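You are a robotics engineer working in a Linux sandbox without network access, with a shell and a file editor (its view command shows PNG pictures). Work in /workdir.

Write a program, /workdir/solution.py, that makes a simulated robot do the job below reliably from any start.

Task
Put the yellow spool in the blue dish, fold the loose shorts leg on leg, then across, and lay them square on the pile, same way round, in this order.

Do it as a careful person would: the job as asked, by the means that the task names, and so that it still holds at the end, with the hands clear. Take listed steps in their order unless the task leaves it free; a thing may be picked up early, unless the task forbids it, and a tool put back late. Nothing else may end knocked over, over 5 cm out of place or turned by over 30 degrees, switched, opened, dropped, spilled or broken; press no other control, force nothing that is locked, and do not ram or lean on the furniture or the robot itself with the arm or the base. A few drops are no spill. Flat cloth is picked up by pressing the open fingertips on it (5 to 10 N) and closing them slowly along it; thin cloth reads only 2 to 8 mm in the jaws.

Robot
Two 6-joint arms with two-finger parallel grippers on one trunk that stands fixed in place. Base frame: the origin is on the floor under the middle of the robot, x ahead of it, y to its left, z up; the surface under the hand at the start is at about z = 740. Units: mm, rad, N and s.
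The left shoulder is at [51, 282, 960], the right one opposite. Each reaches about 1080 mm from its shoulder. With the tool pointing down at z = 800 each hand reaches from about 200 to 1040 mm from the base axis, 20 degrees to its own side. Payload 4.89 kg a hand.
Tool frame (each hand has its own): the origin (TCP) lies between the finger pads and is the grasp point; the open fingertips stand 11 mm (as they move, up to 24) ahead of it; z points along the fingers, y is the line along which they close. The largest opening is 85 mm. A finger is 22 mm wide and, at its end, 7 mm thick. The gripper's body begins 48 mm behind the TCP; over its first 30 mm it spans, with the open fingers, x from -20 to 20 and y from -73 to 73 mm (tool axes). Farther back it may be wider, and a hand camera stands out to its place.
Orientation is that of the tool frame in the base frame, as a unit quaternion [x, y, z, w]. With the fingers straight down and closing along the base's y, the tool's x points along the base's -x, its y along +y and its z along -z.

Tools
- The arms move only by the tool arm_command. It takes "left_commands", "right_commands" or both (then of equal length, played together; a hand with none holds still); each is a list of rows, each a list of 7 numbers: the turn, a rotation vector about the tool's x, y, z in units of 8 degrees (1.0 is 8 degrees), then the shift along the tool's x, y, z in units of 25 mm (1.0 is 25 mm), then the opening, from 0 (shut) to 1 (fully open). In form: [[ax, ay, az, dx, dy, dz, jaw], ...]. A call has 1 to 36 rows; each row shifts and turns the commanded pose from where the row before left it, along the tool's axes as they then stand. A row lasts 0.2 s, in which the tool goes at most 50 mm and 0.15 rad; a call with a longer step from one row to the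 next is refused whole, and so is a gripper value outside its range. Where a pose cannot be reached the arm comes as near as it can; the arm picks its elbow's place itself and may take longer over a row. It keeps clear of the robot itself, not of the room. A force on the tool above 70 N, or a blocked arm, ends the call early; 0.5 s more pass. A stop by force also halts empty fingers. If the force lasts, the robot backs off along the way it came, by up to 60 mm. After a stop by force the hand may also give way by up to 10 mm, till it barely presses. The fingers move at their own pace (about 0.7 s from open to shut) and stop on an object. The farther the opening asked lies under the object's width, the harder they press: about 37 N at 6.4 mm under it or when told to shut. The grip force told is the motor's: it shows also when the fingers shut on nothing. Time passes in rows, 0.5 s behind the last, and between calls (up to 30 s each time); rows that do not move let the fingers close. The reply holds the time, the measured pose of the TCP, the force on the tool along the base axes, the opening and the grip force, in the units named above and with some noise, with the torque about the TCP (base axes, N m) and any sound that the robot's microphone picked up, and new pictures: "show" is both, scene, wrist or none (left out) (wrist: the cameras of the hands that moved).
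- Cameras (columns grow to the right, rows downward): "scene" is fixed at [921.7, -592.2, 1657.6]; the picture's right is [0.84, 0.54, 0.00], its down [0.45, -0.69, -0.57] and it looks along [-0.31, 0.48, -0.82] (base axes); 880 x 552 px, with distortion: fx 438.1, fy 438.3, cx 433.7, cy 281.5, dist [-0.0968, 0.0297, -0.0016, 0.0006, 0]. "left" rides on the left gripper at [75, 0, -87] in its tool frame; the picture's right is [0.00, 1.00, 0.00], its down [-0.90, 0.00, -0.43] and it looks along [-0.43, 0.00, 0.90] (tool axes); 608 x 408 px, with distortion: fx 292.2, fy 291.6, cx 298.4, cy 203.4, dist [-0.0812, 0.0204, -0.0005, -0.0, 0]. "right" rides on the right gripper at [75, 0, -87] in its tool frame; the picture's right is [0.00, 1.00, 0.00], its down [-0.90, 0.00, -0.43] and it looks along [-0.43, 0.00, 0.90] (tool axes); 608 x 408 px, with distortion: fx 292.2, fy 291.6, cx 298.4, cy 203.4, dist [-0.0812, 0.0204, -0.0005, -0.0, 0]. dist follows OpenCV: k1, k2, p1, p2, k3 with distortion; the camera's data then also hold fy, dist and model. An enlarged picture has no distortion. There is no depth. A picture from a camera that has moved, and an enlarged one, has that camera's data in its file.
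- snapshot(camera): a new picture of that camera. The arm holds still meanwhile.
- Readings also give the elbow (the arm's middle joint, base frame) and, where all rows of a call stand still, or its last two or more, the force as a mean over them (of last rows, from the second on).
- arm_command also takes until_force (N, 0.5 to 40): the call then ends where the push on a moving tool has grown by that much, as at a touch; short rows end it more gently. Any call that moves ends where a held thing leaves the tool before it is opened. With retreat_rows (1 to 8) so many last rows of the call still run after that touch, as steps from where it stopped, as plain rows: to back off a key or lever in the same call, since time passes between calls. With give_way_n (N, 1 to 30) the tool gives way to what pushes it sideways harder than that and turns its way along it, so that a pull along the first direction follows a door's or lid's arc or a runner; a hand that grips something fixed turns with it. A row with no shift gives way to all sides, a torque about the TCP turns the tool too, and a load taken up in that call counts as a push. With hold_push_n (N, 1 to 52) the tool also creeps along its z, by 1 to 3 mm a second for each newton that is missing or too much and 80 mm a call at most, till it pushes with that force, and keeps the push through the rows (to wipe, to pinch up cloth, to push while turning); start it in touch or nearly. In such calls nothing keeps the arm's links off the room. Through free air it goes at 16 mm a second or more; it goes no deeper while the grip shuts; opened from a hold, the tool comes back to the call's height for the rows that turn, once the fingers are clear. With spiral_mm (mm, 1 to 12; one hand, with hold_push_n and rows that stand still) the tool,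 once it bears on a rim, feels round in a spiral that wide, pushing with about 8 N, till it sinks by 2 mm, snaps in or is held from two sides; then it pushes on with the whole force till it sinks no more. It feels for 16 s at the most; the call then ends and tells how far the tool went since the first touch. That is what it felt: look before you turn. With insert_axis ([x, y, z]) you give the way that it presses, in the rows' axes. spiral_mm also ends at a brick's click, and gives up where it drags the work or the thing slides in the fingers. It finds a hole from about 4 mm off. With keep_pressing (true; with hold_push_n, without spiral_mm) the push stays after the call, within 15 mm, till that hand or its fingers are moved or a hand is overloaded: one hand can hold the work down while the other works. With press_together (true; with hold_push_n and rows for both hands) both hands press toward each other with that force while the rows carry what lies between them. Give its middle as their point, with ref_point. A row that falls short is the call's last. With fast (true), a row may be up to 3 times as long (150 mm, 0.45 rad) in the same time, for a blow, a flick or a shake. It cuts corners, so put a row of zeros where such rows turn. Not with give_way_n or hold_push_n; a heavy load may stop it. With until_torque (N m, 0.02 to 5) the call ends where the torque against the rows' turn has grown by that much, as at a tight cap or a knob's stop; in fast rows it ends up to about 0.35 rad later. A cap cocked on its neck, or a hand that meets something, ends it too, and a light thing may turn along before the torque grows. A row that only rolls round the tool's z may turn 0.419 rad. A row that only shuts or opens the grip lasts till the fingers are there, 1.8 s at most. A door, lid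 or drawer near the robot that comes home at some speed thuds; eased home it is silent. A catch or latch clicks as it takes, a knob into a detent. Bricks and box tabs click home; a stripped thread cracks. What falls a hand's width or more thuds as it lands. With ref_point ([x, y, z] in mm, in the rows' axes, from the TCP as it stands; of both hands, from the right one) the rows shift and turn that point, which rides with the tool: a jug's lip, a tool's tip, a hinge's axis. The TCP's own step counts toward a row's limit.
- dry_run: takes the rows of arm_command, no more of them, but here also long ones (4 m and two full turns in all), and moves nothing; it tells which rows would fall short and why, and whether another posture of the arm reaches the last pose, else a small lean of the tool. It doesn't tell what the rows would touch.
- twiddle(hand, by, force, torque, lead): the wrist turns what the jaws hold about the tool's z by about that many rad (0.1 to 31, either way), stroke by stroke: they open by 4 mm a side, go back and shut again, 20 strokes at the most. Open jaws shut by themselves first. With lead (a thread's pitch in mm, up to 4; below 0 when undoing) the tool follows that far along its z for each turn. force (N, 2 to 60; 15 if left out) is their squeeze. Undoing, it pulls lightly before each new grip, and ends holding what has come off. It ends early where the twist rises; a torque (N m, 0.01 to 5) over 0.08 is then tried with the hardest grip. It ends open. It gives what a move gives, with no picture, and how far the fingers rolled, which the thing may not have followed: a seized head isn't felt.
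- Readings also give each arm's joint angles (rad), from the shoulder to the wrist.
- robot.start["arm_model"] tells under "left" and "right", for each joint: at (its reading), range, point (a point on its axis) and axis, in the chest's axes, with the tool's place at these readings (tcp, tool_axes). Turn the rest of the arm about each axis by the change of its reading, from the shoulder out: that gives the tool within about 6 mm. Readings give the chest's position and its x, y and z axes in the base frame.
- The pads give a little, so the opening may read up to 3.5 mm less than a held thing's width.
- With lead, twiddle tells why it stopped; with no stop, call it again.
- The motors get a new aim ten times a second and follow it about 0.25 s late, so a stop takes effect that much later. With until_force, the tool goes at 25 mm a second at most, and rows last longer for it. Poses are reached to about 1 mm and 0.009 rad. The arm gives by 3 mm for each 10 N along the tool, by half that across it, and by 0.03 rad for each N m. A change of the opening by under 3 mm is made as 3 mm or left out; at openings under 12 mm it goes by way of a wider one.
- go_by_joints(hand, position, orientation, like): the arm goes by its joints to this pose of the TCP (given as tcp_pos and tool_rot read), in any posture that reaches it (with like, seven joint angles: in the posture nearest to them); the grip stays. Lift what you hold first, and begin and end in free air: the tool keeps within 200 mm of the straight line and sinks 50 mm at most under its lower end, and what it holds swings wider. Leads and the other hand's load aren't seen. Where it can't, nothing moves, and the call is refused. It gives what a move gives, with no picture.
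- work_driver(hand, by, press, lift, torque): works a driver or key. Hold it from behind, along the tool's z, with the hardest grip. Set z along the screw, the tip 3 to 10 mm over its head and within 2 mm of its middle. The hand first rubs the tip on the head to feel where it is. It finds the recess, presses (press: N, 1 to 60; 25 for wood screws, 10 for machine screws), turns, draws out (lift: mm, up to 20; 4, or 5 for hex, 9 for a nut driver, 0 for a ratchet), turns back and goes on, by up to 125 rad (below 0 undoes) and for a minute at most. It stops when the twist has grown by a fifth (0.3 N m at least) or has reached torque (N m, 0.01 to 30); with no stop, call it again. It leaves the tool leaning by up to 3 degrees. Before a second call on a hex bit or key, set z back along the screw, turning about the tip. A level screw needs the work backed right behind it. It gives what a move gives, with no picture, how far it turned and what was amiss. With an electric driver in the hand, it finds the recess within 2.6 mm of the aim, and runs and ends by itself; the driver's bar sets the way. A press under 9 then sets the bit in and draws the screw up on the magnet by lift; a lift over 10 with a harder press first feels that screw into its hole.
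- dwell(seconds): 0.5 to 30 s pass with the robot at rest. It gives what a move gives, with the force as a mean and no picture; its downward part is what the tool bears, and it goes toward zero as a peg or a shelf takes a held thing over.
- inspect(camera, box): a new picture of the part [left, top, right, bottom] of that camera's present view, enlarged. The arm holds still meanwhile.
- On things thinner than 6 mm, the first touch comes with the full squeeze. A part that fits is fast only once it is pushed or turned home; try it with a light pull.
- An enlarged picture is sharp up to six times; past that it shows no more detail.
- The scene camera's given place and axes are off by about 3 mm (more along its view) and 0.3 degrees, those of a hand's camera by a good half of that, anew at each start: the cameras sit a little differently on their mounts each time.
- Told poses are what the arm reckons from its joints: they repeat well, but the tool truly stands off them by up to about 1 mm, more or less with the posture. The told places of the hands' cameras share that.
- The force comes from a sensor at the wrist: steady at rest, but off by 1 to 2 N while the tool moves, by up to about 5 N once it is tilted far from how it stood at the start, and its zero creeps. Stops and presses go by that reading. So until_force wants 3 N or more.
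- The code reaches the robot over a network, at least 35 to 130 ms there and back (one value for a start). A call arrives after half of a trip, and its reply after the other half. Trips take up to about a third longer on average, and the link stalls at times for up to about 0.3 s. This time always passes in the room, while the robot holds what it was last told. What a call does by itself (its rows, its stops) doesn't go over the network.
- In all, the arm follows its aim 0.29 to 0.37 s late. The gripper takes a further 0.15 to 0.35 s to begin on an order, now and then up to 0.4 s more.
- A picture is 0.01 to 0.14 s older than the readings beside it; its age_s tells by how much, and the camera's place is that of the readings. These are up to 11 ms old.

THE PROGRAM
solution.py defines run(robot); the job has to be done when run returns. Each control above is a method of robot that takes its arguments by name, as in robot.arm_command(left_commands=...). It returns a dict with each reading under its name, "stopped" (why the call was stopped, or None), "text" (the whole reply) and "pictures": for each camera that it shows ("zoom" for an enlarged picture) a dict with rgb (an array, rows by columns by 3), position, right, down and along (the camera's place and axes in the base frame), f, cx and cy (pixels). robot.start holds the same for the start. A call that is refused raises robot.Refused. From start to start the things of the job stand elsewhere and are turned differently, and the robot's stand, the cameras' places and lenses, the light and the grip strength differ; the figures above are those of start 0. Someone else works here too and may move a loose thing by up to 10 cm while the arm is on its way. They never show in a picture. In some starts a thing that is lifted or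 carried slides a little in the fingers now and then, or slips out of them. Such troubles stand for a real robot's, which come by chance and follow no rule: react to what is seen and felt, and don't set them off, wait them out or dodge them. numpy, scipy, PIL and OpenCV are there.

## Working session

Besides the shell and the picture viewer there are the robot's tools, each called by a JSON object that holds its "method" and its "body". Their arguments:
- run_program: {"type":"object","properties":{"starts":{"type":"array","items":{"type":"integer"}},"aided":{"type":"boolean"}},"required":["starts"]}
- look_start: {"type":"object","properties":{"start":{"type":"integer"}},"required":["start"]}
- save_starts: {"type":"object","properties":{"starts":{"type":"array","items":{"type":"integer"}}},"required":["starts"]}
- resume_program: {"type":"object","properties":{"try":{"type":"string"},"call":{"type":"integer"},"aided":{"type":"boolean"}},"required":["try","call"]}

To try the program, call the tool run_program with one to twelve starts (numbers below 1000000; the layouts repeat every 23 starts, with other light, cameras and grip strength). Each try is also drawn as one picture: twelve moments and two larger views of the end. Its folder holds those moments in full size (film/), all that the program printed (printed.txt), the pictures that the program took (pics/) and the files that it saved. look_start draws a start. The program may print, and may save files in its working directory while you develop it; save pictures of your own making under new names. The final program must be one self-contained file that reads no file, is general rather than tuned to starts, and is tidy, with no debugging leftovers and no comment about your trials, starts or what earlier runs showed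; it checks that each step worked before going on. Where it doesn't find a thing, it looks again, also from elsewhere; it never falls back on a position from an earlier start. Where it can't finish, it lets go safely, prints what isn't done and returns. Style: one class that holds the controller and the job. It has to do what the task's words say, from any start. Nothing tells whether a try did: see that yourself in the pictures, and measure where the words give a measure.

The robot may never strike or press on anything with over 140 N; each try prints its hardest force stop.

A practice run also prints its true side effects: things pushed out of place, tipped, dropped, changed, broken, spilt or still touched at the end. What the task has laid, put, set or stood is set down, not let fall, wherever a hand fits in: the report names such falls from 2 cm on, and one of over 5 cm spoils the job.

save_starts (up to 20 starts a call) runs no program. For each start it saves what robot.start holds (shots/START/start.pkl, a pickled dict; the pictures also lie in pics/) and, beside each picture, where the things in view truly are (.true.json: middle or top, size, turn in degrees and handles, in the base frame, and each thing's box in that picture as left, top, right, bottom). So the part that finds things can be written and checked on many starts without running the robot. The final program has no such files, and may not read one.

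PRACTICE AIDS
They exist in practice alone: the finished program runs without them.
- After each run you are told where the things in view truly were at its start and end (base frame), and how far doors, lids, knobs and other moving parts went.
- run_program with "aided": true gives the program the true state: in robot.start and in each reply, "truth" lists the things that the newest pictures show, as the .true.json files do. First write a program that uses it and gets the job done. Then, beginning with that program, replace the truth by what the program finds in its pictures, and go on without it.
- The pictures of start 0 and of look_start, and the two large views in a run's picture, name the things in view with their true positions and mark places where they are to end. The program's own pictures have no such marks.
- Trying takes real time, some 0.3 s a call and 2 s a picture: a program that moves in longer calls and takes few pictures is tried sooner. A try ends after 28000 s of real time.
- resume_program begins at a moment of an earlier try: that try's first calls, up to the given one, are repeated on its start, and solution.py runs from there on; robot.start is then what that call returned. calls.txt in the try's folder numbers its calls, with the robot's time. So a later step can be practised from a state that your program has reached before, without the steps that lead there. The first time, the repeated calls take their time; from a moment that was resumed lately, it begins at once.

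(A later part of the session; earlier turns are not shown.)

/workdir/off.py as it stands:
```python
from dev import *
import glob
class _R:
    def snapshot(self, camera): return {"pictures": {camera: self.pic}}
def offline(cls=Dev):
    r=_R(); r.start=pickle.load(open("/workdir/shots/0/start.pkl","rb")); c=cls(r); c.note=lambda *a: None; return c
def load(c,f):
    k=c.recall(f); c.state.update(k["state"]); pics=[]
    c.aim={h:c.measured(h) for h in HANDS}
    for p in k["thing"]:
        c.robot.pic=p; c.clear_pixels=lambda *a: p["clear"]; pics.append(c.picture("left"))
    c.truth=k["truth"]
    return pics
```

View /workdir/v/s.jpg

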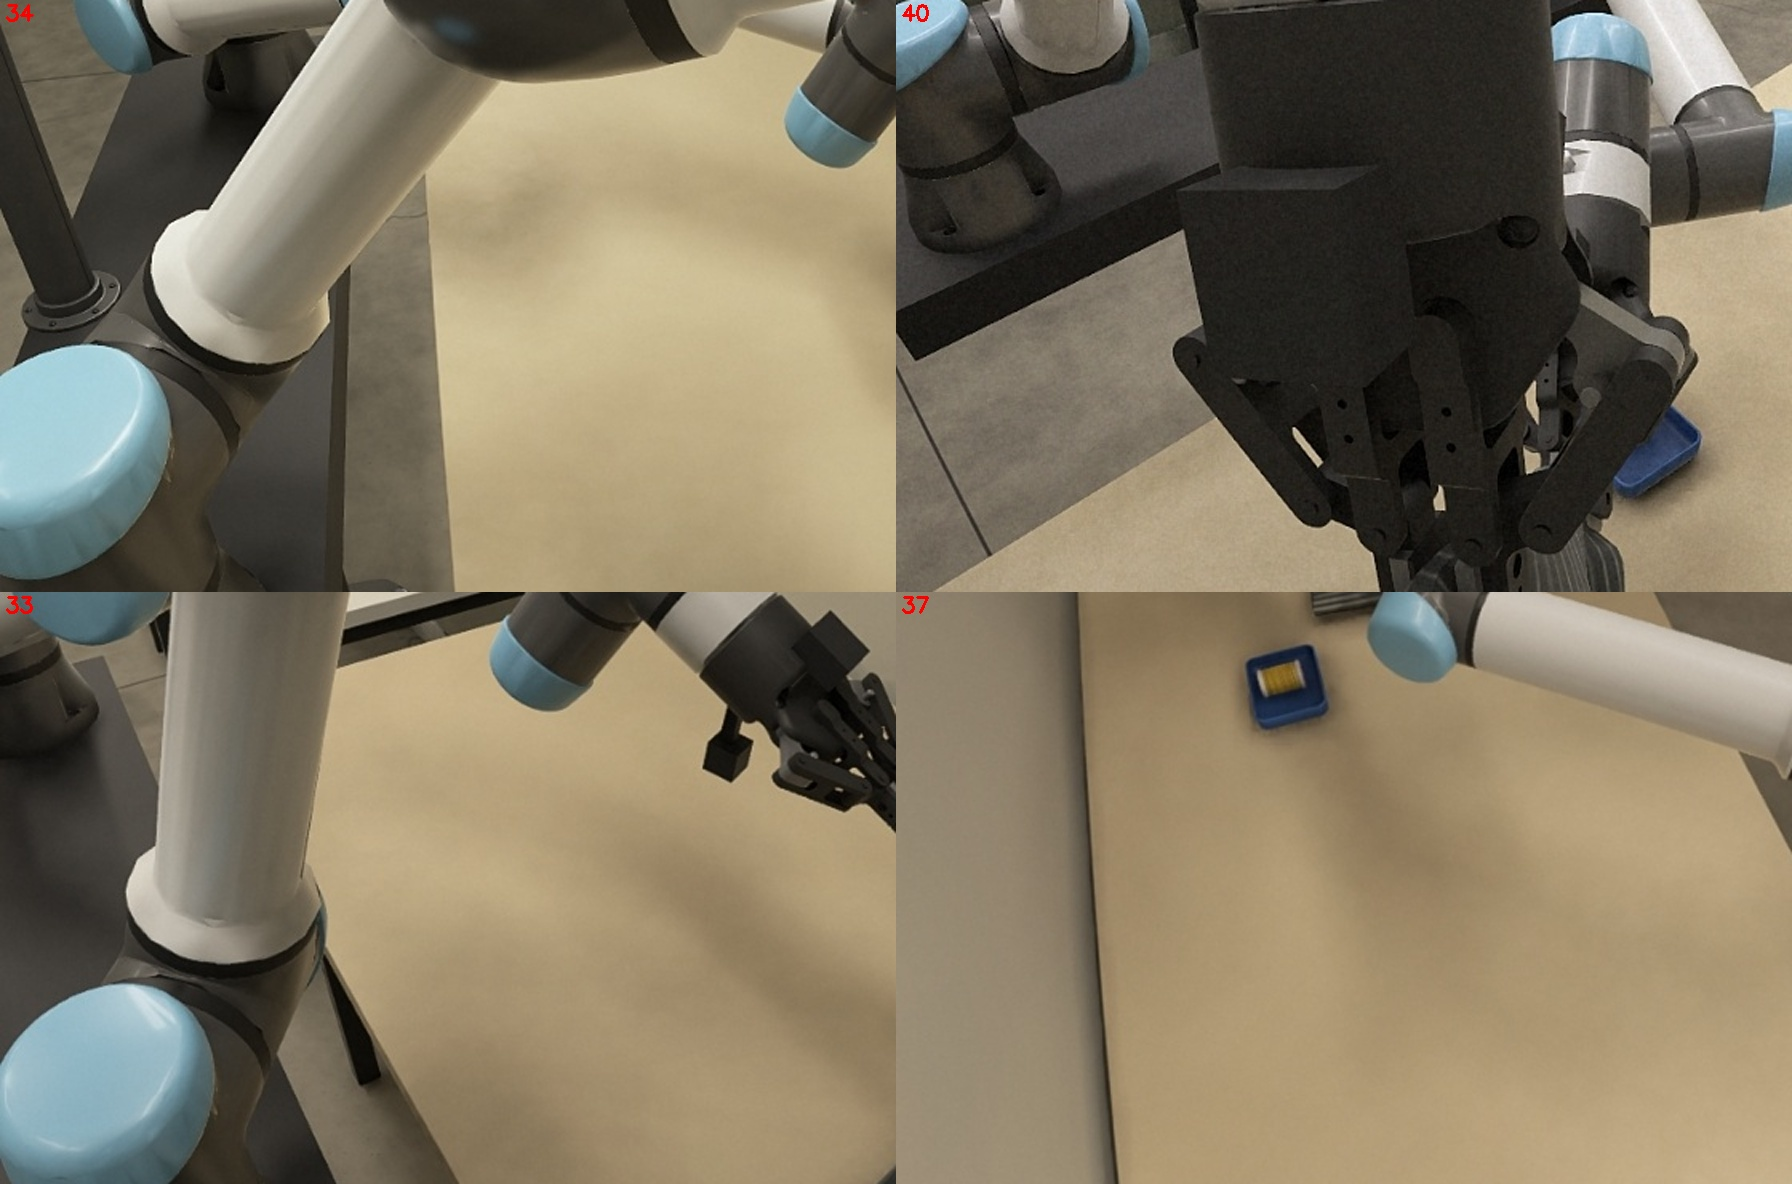

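```bash
cd /workdir && ls runs/024_start34/film; grep -n "pile plan" -A8 runs/024_start34/log.txt | cut -c1-260; python3 - <<'E'
import cv2,glob,numpy as np
fs=sorted(glob.glob("runs/024_start34/film/*"))
ims=[cv2.imread(f) for f in fs[-6:]]+[cv2.imread(glob.glob("runs/024_start34/p_*carried*")[0])]
ims=[cv2.resize(i,(640,420)) for i in ims[-6:]]
cv2.imwrite("v/s.jpg",np.vstack([np.hstack(ims[:3]),np.hstack(ims[3:])]))
E
```

```text
00_0s.png
01_21s.png
02_31s.png
03_49s.png
04_81s.png
05_98s.png
06_115s.png
07_141s.png
08_165s.png
09_193s.png
10_218s.png
11_252s.png
104:[ 1345  196.5] pile plan 0 (3.3, 39, 0, [(28, 20), (-12, 20)], [[65, 64, 56, 51, 41, 34, 34, 34], [3, 3, 3, 3, 3, 3, 10, 23]]) (array([ 544.8, -463.7]), -18.29501874515783) {'left': array([ 562.3, -490.5]), 'right': array([ 497.6, -692.4])}
105-[ 1350  201.4]  cmd 14  L[536, 130, 844] g75.1 F[0.0, 0.9, 1.0] R[543, -96, 840] g76.1 F[-0.1, -1.1, -0.4] miss 6  
106-[ 1355  202.8]  cmd 3  L[536, 131, 774] g75.1 F[0.3, -0.2, 1.3] R[543, -96, 770] g76.1 F[-0.2, -1.0, 0.2] miss 5  
107-[ 1441  209.7]  cmd 8 {'hold_push_n': 7.0} L[537, 127, 769] g7.7 F[0.2, 0.0, 8.3] R[542, -94, 770] g6.7 F[-1.2, 1.6, 6.7] miss 9  
108-[ 1459  210.9]  cmd 2  L[537, 127, 796] g7.2 F[0.5, 0.3, -0.2] R[543, -95, 796] g6.5 F[-0.3, -0.3, -0.8] miss 4  
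109-[ 1542  217.9]  cmd 31  L[737, -406, 1018] g6.7 F[0.3, -1.3, 2.0] R[806, -574, 1164] g6.0 F[-1.5, 2.2, -4.0] miss 7  
110-[ 1609  222.8]  cmd 20  L[558, -479, 802] g6.7 F[2.3, 0.1, 4.0] R[490, -694, 807] g6.0 F[0.7, 0.0, -0.3] miss 4  
111-[ 1705  230.6]  cmd 27  L[433, 519, 1140] g31.7 F[0.0, -1.0, -0.1] miss 3  
112-[ 1718  231.6]  cmd 1  R[490, -694, 807] g6.0 F[0.3, -0.8, 0.1] miss 1  
```

View /workdir/v/s.jpg

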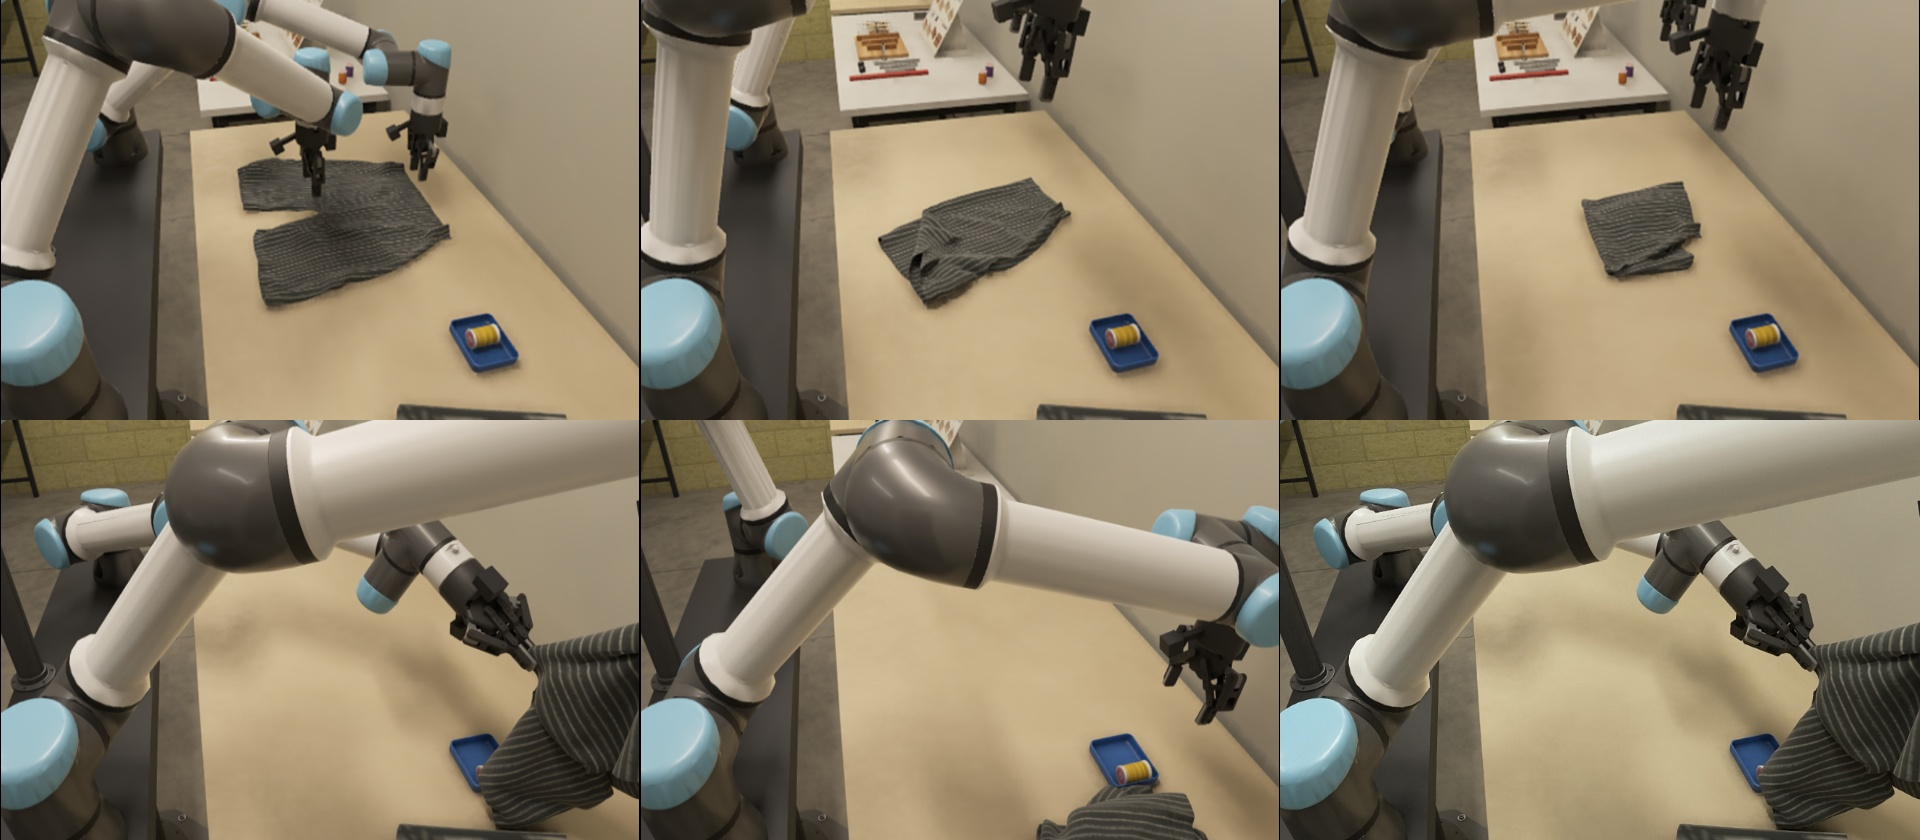

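```bash
cd /workdir && for s in 25 26 28 30 32 33 34 37 40 41 43 45; do awk -v s=$s '/kept .* look/{k=$(NF-1)} /fit 13/{print s, k, $0}' runs/024_start$s/log.txt | cut -c1-140; done; grep -n "def halving" -A60 v/job_old.py | head -120
```

```text
25 12 [ 1018  140.7] fit 23 [795.8  79.1] -179.989532643787 misfit 132.39355829273268 area 173552.0
25 40 [ 3284  534.1] fit 23 [779.1 142.2] -174.52139880454774 misfit 136.88599717191445 area 162276.0
25 44 [ 3564  589.2] fit 23 [756.2 155.2] -173.09473260732258 misfit 137.443640467983 area 155732.0
30 10 [  837  124.7] fit 23 [852.8  32.9] 179.98019448993574 misfit 139.7019071603257 area 164640.0
30 15 [ 1232  179.2] fit 13 [838.1 250.1] -164.66154088393307 misfit 56.58245948695251 area 103812.0
30 41 [ 3309  512.2] fit 23 [820.1  35.8] -179.9786262793287 misfit 135.31855392098973 area 150976.0
30 55 [ 4217  697.3] fit 23 [843.9   6.4] 175.99370146689006 misfit 136.3361275262822 area 159088.0
30 57 [ 4333  724.6] fit 23 [850.6   3. ] 175.94212029689535 misfit 136.74489420356343 area 158740.0
30 59 [ 4434  749.9] fit 23 [869.3 -23.5] 172.83674194591632 misfit 130.61164396316812 area 164308.0
32 15 [ 1195  166.8] fit 13 [836.4 243.4] -165.4404386816708 misfit 69.44770055474827 area 99072.0
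32 24 [ 1983  283.7] fit 13 [848.1 261.5] -168.2733168943673 misfit 14.655031832271725 area 111052.0
33 17 [ 1304  188.6] fit 13 [790.2 189. ] -169.16999696541717 misfit 31.170941413164524 area 107688.0
33 20 [ 1503  212.4] fit 13 [ 478.1 -246.6] 32.38330711612985 misfit 125.7304463293835 area 69284.0
33 33 [ 2540  365.7] fit 13 [788.6 193.6] -165.19175900286479 misfit 13.953540032738243 area 106640.0
34 15 [ 1134  168.3] fit 13 [782.5 199.5] -164.82827421222404 misfit 14.132720057933742 area 108684.0
37 21 [ 1789  247.6] fit 13 [776.1 234.1] -159.37343394707008 misfit 16.199580180024746 area 110904.0
37 24 [ 2008  272.1] fit 9 [515.9 132.2] -1.2459612316816324 misfit 13.54880928670389 area 70612.0
40 15 [ 1380  197.9] fit 13 [857.8 336.3] -160.28573270706153 misfit 18.58385904466213 area 112632.0
40 18 [ 1581  225.2] fit 9 [465.2 258.3] 0.8457608862629556 misfit 13.800805947978349 area 73972.0
43 10 [  725  112.4] fit 23 [846.7 119.5] 175.83568418110195 misfit 136.06923019708915 area 189288.0
43 15 [ 1119  168.7] fit 13 [802.7 224.6] -162.30582691888674 misfit 70.20458230330384 area 101272.0
45 88 [ 6563 1207.2] fit 23 [811.8  64.4] 177.62745920106633 misfit 132.08394106051108 area 163400.0
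934:    def halving(self, origin, angle, cloth=None):
935-        """The grips and legs that lay one leg on the other for shorts spread like this, or None if the arms can't."""
936-        across, ways = left_of(direction(angle)), []
937-        for s in (30.0, LENGTH - 32):
938-            half = np.interp(s, *OUTER_SEAM.T)
939-            edge, goal = placed([(s, -half), (s, half)], origin, angle) if cloth is None else self.width_at(cloth, origin, angle, s)
940-            ways.append((edge + self.P["inset"] * across, goal - self.P["short"] * across))
941-        for order in (ways, ways[::-1]):
942-            ways_of = dict(zip(HANDS, order))
943-            landings = {h: self.grips(h, ways_of[h][1], heading(across), rest=self.P["land"], onward=self.P["wipe"] * across) for h in HANDS}
944-            for _, poses in itertools.islice(self.grip_pairs({h: ways_of[h][0] for h in HANDS}, heading(across)), 10):
945-                fitting = [[grip for grip in landings[h] if grip[1][1][:, 1] @ poses[h][1][:, 1] > 0] for h in HANDS]
946-                for _, ends in itertools.islice(self.pairs(*fitting), 2):
947-                    legs = [{"step": 32, **{h: self.on_arc(poses[h], ends[h], share, rise) for h in HANDS}}
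948-                            for share, rise in ((0.08, 0.4), (0.25, 0.8), (0.5, 1.0), (0.75, 0.75), (0.93, 0.28), (1.0, 0.0))]
949-                    if self.feasible(legs, poses):
950-                        return poses, legs
951-        return None
952-
953-    def on_arc(self, start, end, share, rise):
954-        spin = Rotation.from_matrix(start[1].T @ end[1]).as_rotvec()
955-        return (start[0] + share * (end[0] - start[0]) + rise * self.P["arc"] * dist(start[0], end[0]) * UP,
956-                start[1] @ Rotation.from_rotvec(share * spin).as_matrix())
957-
958-    def fold_leg_on_leg(self, plan, origin, angle):
959-        poses, legs = plan
960-        across = at(left_of(direction(angle)), 0)
961-        self.note("halving", {h: (np.round(p), round(yaw_of(r)), round(math.degrees(math.acos(min(1, -r[2, 2]))))) for h, (p, r) in poses.items()})  #DEV
962-        self.pinch(poses, self.P["open"])
963-        self.peek("pinched")  #DEV
964-        self.move(*legs, {"rows": 1})
965-        self.peek("carried")  #DEV
966-        self.expect_cloth(HANDS)
967-        self.move({"rows": 3, **{h: (self.pos(h) + 12 * across, None, 30 / FULL_GAP) for h in HANDS}}, {"rows": 2},
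968-                  {"step": 12, **{h: (self.pos(h) + self.P["wipe"] * across,) for h in HANDS}})
969-        self.move({"step": 25, **self.raised(HANDS, 70)})
970-        self.shorts_at = placed((230, 120), origin, angle)
971-
972-    def fold_hanging(self, spots, closing, openings, drop, footprint, bias, angles):
973-        """Lifts the shorts at two spots on a fold's line, so that both sides hang, and lays them down doubled."""
974-        span, run = dist(*spots.values()), -drop - 40
975-        for lean, (end, angle) in itertools.product(self.P["leans"], self.lay_plans(span, run, footprint, bias, angles)[:8]):
976-            for _, poses in itertools.islice(self.grip_pairs(spots, closing), 4):
977-                if self.feasible(sum(self.lay_legs(poses, end, angle, span, run, drop, lean), []), poses):
978-                    self.note("fold_hanging", end, angle, lean, {h: (np.round(p), round(yaw_of(r)), round(math.degrees(math.acos(min(1, -r[2, 2]))))) for h, (p, r) in poses.items()})  #DEV
979-                    self.pinch(poses, openings)
980-                    self.peek("pinched")  #DEV
981-                    lift, down = self.lay_legs(self.aim, end, angle, span, run, drop, lean)
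982-                    self.move(*lift)
983-                    self.peek("hung")  #DEV
984-                    self.move(*down)
985-                    self.expect_cloth(HANDS)
986-                    self.release(HANDS, max(map(self.gap, HANDS)) + 18)
987-                    self.shorts_at = placed(footprint.mean(0), end, angle)
988-                    return
989-        raise RuntimeError("no room to fold the shorts")
990-
991-    def halve_hanging(self, cloth, origin, angle):
992-        across, bridge = left_of(direction(angle)), placed((265, 0), origin, angle)
993-        for s in np.arange(290, self.P["bridge"], 5.0):
994-            line = placed([(s, t) for t in np.arange(-90, 90, 1.0)], origin, angle)
```

```bash
cd /workdir && r=runs/024_start; python3 zoom.py v/s.jpg 330 384 ${r}30/k_12* ${r}30/k_15* ${r}32/k_12* ${r}32/k_15* ${r}32/k_21*  ${r}32/k_24* ${r}33/k_14* ${r}33/k_17* ${r}33/k_30* ${r}33/k_33* ${r}34/k_12* ${r}34/k_15* ${r}37/k_18* ${r}37/k_21* ${r}40/k_12* ${r}40/k_15* ${r}43/k_12* ${r}43/k_15* ${r}34/k_18* ${r}33/k_36*
```

```text
(no output)
```

View /workdir/v/s.jpg

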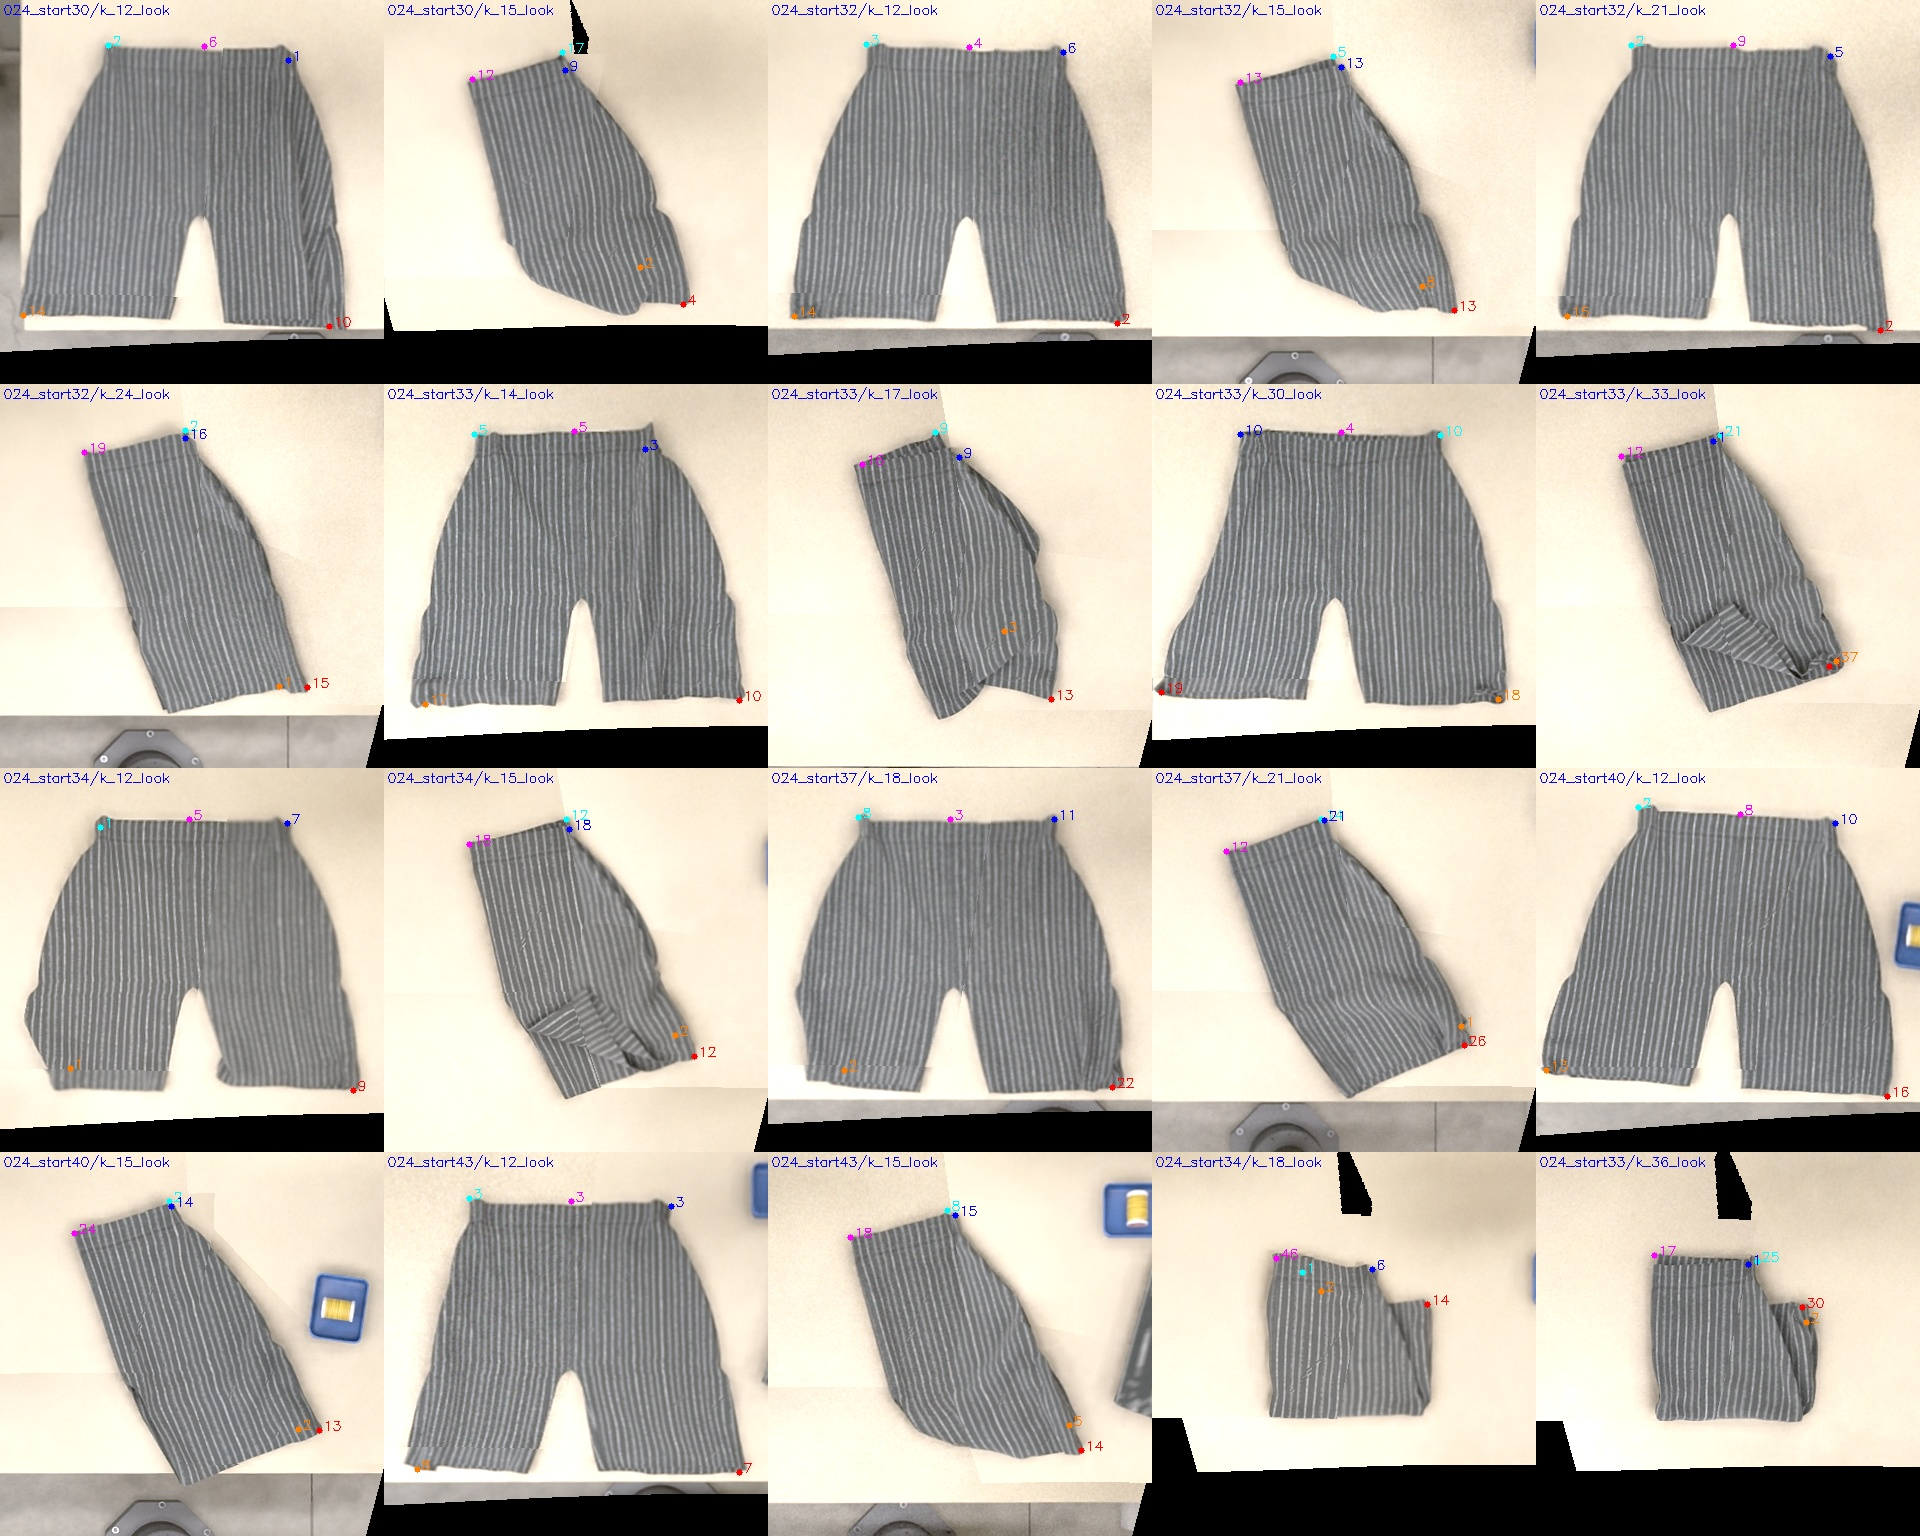

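```bash
cd /workdir && grep -l "halving" runs/*/log.txt | tr '\n' ' '; echo; grep -l "fold_hanging" runs/*/log.txt | tr '\n' ' '; echo; ls runs | sed 's/_start.*//' | uniq -c | tr '\n' ' '; grep -n "P = \|P=" -A4 v/job_old.py | head -20
```

```text
runs/010_start0/log.txt 
runs/010_start0/log.txt runs/010_start1/log.txt runs/010_start7/log.txt runs/010_start8/log.txt 
      1 003       1 004       4 005      12 006       1 007       1 008       6 009       6 010       1 011       1 012       1 013       1 014       1 015       1 016       1 017       1 018       1 019       1 020       1 021       1 022       1 023      12 024 13:UP = np.array([0.0, 0.0, 1.0])
14-
15-# The robot, in mm.
16-TOOL_DOWN = np.diag([-1.0, 1.0, -1.0])
17:FULL_GAP = 85.0
18-TIP_OPEN, TIP_SHUT = 11.0, 24.0
19-CAMERA_AT = np.array([75.0, 0.0, -87.0])
20-LINK_RADII = np.repeat([62.0, 62, 48, 46, 46, 44, 28, 25, 26], 7)
21-FINGER_LINK = np.repeat(np.arange(9), 7) == 7
--
26:TABLE_TOP = 740.0
27-SPOOL_WIDTH = 35.0
28-PILE_HEIGHT = 32.0
29-# Outlines of the shorts with the waist's middle at the origin and the legs along x: one outer seam,
30-# the spread pair, the pair folded leg on leg. Last the folded pair, from the corner where both folds meet.
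--
1047:    P = dict(inset=7, short=12, land=12, arc=0.32, open=38, wipe=45, fold=272, open2=55, inset3=10, open3=46, place=0, leans=(32, 20, 10, 0, -10), bridge=430, slit=52, classic=True)
```

```bash
cd /workdir && grep -v " cmd " runs/010_start0/log.txt | cut -c1-220 | tail -30; ls runs/010_start0; sed -n 1040,1110p v/job_old.py
```

```text
[  365   53.5] trail left [498. 510.] 90.0 0.0
[  596   61.2] kept 9 tail
[  596   61.2] truth tail [[483.0, 175.0, 742.0], [503.0, 410.0, 786.0], [417.0, 434.0, 741.0], [559.0, 181.0, 786.0]] [421.0, 311.0, 747.0] 0.27 938.0
[  840   76.8] trail right [ 618. -450.] -90.0 0.0
[  918   84.8] kept 11 tail
[  918   84.8] truth tail [[581.0, -454.0, 1034.0], [567.0, 67.0, 753.0], [647.0, 52.0, 757.0], [816.0, -264.0, 759.0]] [720.0, -115.0, 746.0] 0.48 1069.0
[ 1084  105.2] lay [423.  75.] 0 span 590
[ 1203  116.8] kept 13 look
[ 1203  116.8] truth look [[414.0, -189.0, 741.0], [428.0, 384.0, 753.0], [861.0, 252.0, 748.0], [861.0, -115.0, 755.0]] [863.0, 63.0, 744.0] 0.76 777.0
[ 1204  116.8] fit (array([888.8,  57.6]), 179.0435585845108, np.float64(117.31910602098127)) area 183364
[ 1204  116.8] truth fit [[414.0, -189.0, 741.0], [428.0, 384.0, 753.0], [861.0, 252.0, 748.0], [861.0, -115.0, 755.0]] [863.0, 63.0, 744.0] 0.76 777.0
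[ 1205  116.8] edges [('waist', np.float64(1.26), [[868.0, -110.0], [861.0, 246.0]], (356, 0.01, np.float64(0.9), -87, 83, 77)), ('seam', np.float64(1.07), [[411.0, -205.0], [868.0, -110.0]], (467, 0.05, np.float64(0.81)
[ 1337  133.4] lay [848. 100.] 15 span 283.35528140056084
[ 1444  146.1] kept 16 look
[ 1444  146.1] truth look [[473.0, -287.0, 753.0], [332.0, 278.0, 736.0], [815.0, 263.0, 745.0], [890.0, -67.0, 745.0]] [857.0, 93.0, 745.0] 0.89 768.0
[ 1445  146.1] fit (array([859.1,  91.3]), -167.76040936763997, np.float64(19.697722901660782)) area 213556
[ 1445  146.1] truth fit [[473.0, -287.0, 753.0], [332.0, 278.0, 736.0], [815.0, 263.0, 745.0], [890.0, -67.0, 745.0]] [857.0, 93.0, 745.0] 0.89 768.0
[ 1445  146.1] halving {'left': (array([794., 252., 766.]), 12, 0), 'right': (array([383., 281., 768.]), 12, 13)}
[ 1615  170.3] kept 25 look
[ 1615  170.3] truth look [[478.0, -298.0, 742.0], [458.0, -283.0, 755.0], [885.0, -90.0, 782.0], [899.0, -90.0, 749.0]] [871.0, 68.0, 757.0] 0.46 782.0
[ 1616  170.3] fit (array([865.9,  74.2]), -169.19776066479807, np.float64(24.364595590805944)) area 109960
[ 1616  170.3] truth fit [[478.0, -298.0, 742.0], [458.0, -283.0, 755.0], [885.0, -90.0, 782.0], [899.0, -90.0, 749.0]] [871.0, 68.0, 757.0] 0.46 782.0
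[ 1616  170.3] fold_hanging [523.   0.] 0 32 {'left': (array([604.,  -5., 766.]), -79, 0), 'right': (array([ 640., -193.,  766.]), -259, 0)}
[ 1846  193.2] kept 34 look
[ 1846  193.2] truth look [[706.0, -155.0, 746.0], [662.0, -127.0, 746.0], [784.0, -32.0, 779.0], [800.0, -15.0, 750.0]] [784.0, 132.0, 761.0] 0.3 780.0
[ 1846  193.2] fit (array([516.6, 127.2]), 0.8129797715892112, np.float64(24.85227904229683)) area 72248
[ 1846  193.2] truth fit [[706.0, -155.0, 746.0], [662.0, -127.0, 746.0], [784.0, -32.0, 779.0], [800.0, -15.0, 750.0]] [784.0, 132.0, 761.0] 0.3 780.0
[ 1850  196.4] transfer [525.   2. 774.] -269 [ 453.8 -600.2] 32
[ 2078  226.7] kept 39 end
[ 2078  226.7] truth end [[696.0, -291.0, 743.0], [678.0, -619.0, 777.0], [719.0, -656.0, 793.0], [769.0, -336.0, 755.0]] [735.0, -498.0, 773.0] 0.32 816.0
calls.txt
film
film.png
k_04_pile.pkl
k_06_look.pkl
k_09_tail.pkl
k_11_tail.pkl
k_13_look.pkl
k_16_look.pkl
k_25_look.pkl
k_34_look.pkl
k_39_end.pkl
log.txt
m_01_survey.png
m_02_survey.png
m_03_survey.png
m_05_pile.png
m_07_look.png
m_08_fit.png
m_10_tail.png
m_12_tail.png
m_14_look.png
m_15_fit.png
m_17_look.png
m_18_fit.png
m_26_look.png
m_27_fit.png
m_35_look.png
m_36_fit.png
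m_40_end.png
p_19_pinched_scene.jpg
p_20_pinched_left.jpg
p_21_pinched_right.jpg
p_22_carried_scene.jpg
p_23_carried_left.jpg
p_24_carried_right.jpg
p_28_pinched_scene.jpg
p_29_pinched_left.jpg
p_30_pinched_right.jpg
p_31_hung_scene.jpg
p_32_hung_left.jpg
p_33_hung_right.jpg
p_37_hung_scene.jpg
p_38_hung_right.jpg
pics
printed.txt
solution.py
                self.peek("hung")  #DEV
                self.move(*down)
                self.expect_cloth([h])
                self.release([h], self.gap(h) + 18)
                return
        raise RuntimeError("the pile is out of reach")

    P = dict(inset=7, short=12, land=12, arc=0.32, open=38, wipe=45, fold=272, open2=55, inset3=10, open3=46, place=0, leans=(32, 20, 10, 0, -10), bridge=430, slit=52, classic=True)
```

```bash
cd /workdir && python3 zoom.py v/a.jpg 330 600 runs/010_start0/k_16* runs/010_start0/k_25* runs/010_start0/k_34* && python3 - <<'E'
import cv2,glob,numpy as np
a=cv2.imread("v/a.jpg"); ims=[cv2.resize(cv2.imread(f),(600,400)) for f in sorted(glob.glob("runs/010_start0/p_19*")+glob.glob("runs/010_start0/p_2[0-4]*"))]
cv2.imwrite("v/s.jpg",np.vstack([a,np.hstack(ims[:3]),np.hstack(ims[3:])]))
E
```

```text
(no output)
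```

View /workdir/v/s.jpg

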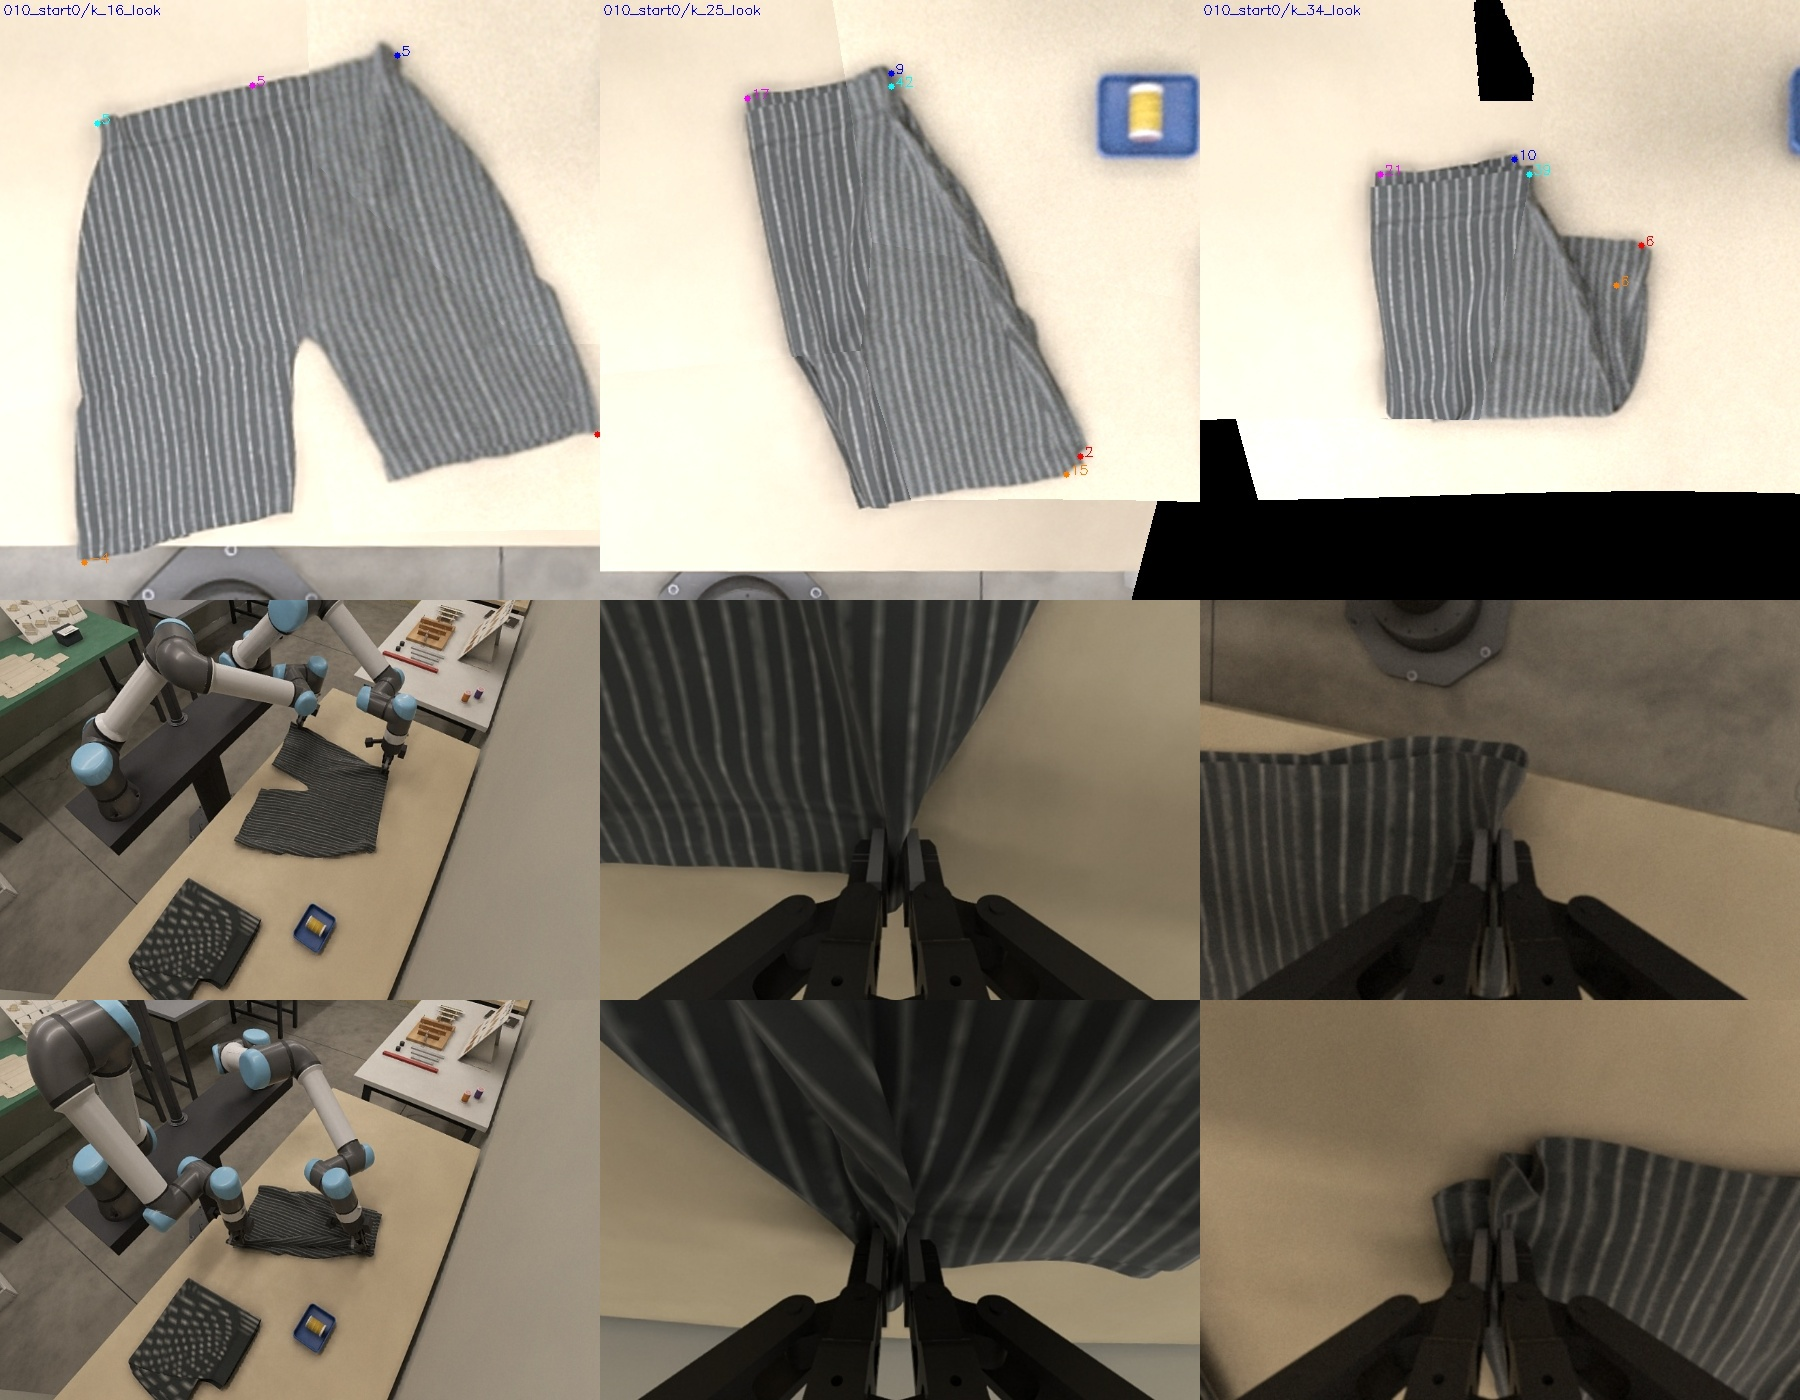

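```bash
cd /workdir && for s in 25 26 28 30 41 43 45; do awk -v s=$s '/kept .* look/{k=$(NF-1)} /fit 23/{for(i=1;i<=NF;i++) if($i=="misfit") m=$(i+1); if (m<100) printf "%s:%s(%d,%d) ", s, k, m, $NF/1000}' runs/024_start$s/log.txt; echo; done
```

```text
25:14(54,191) 25:18(45,190) 25:22(56,168) 25:26(56,185) 25:30(59,184) 25:34(60,182) 25:38(58,183) 25:42(48,185) 25:68(42,205) 25:80(36,205) 25:86(36,203) 
26:14(51,196) 26:20(52,196) 26:58(79,183) 26:78(43,203) 

30:12(21,208) 30:31(45,193) 30:35(70,167) 30:49(71,183) 30:67(63,166) 

43:12(26,206) 43:27(49,210) 43:31(47,189) 43:39(47,188) 43:43(65,167) 43:51(94,163) 
45:20(56,201) 45:24(57,190) 45:32(64,191) 45:36(71,172) 45:42(37,201) 45:46(53,187) 45:50(51,193) 45:54(51,194) 45:58(45,200) 45:62(59,181) 45:66(75,167) 45:70(60,179) 45:74(73,159) 45:90(41,197) 45:94(47,185) 
```

```bash
cd /workdir && r=runs/024_start; python3 zoom.py v/s.jpg 340 384 ${r}25/k_12* ${r}25/k_14* ${r}25/k_16* ${r}25/k_18* ${r}25/k_22* ${r}26/k_12* ${r}26/k_14* ${r}26/k_20* ${r}30/k_29* ${r}30/k_31* ${r}43/k_25* ${r}43/k_27* ${r}43/k_31* ${r}45/k_18* ${r}45/k_20* ${r}45/k_22* ${r}45/k_24* ${r}45/k_42* ${r}32/k_10* ${r}34/k_10*
```

```text
(no output)
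```

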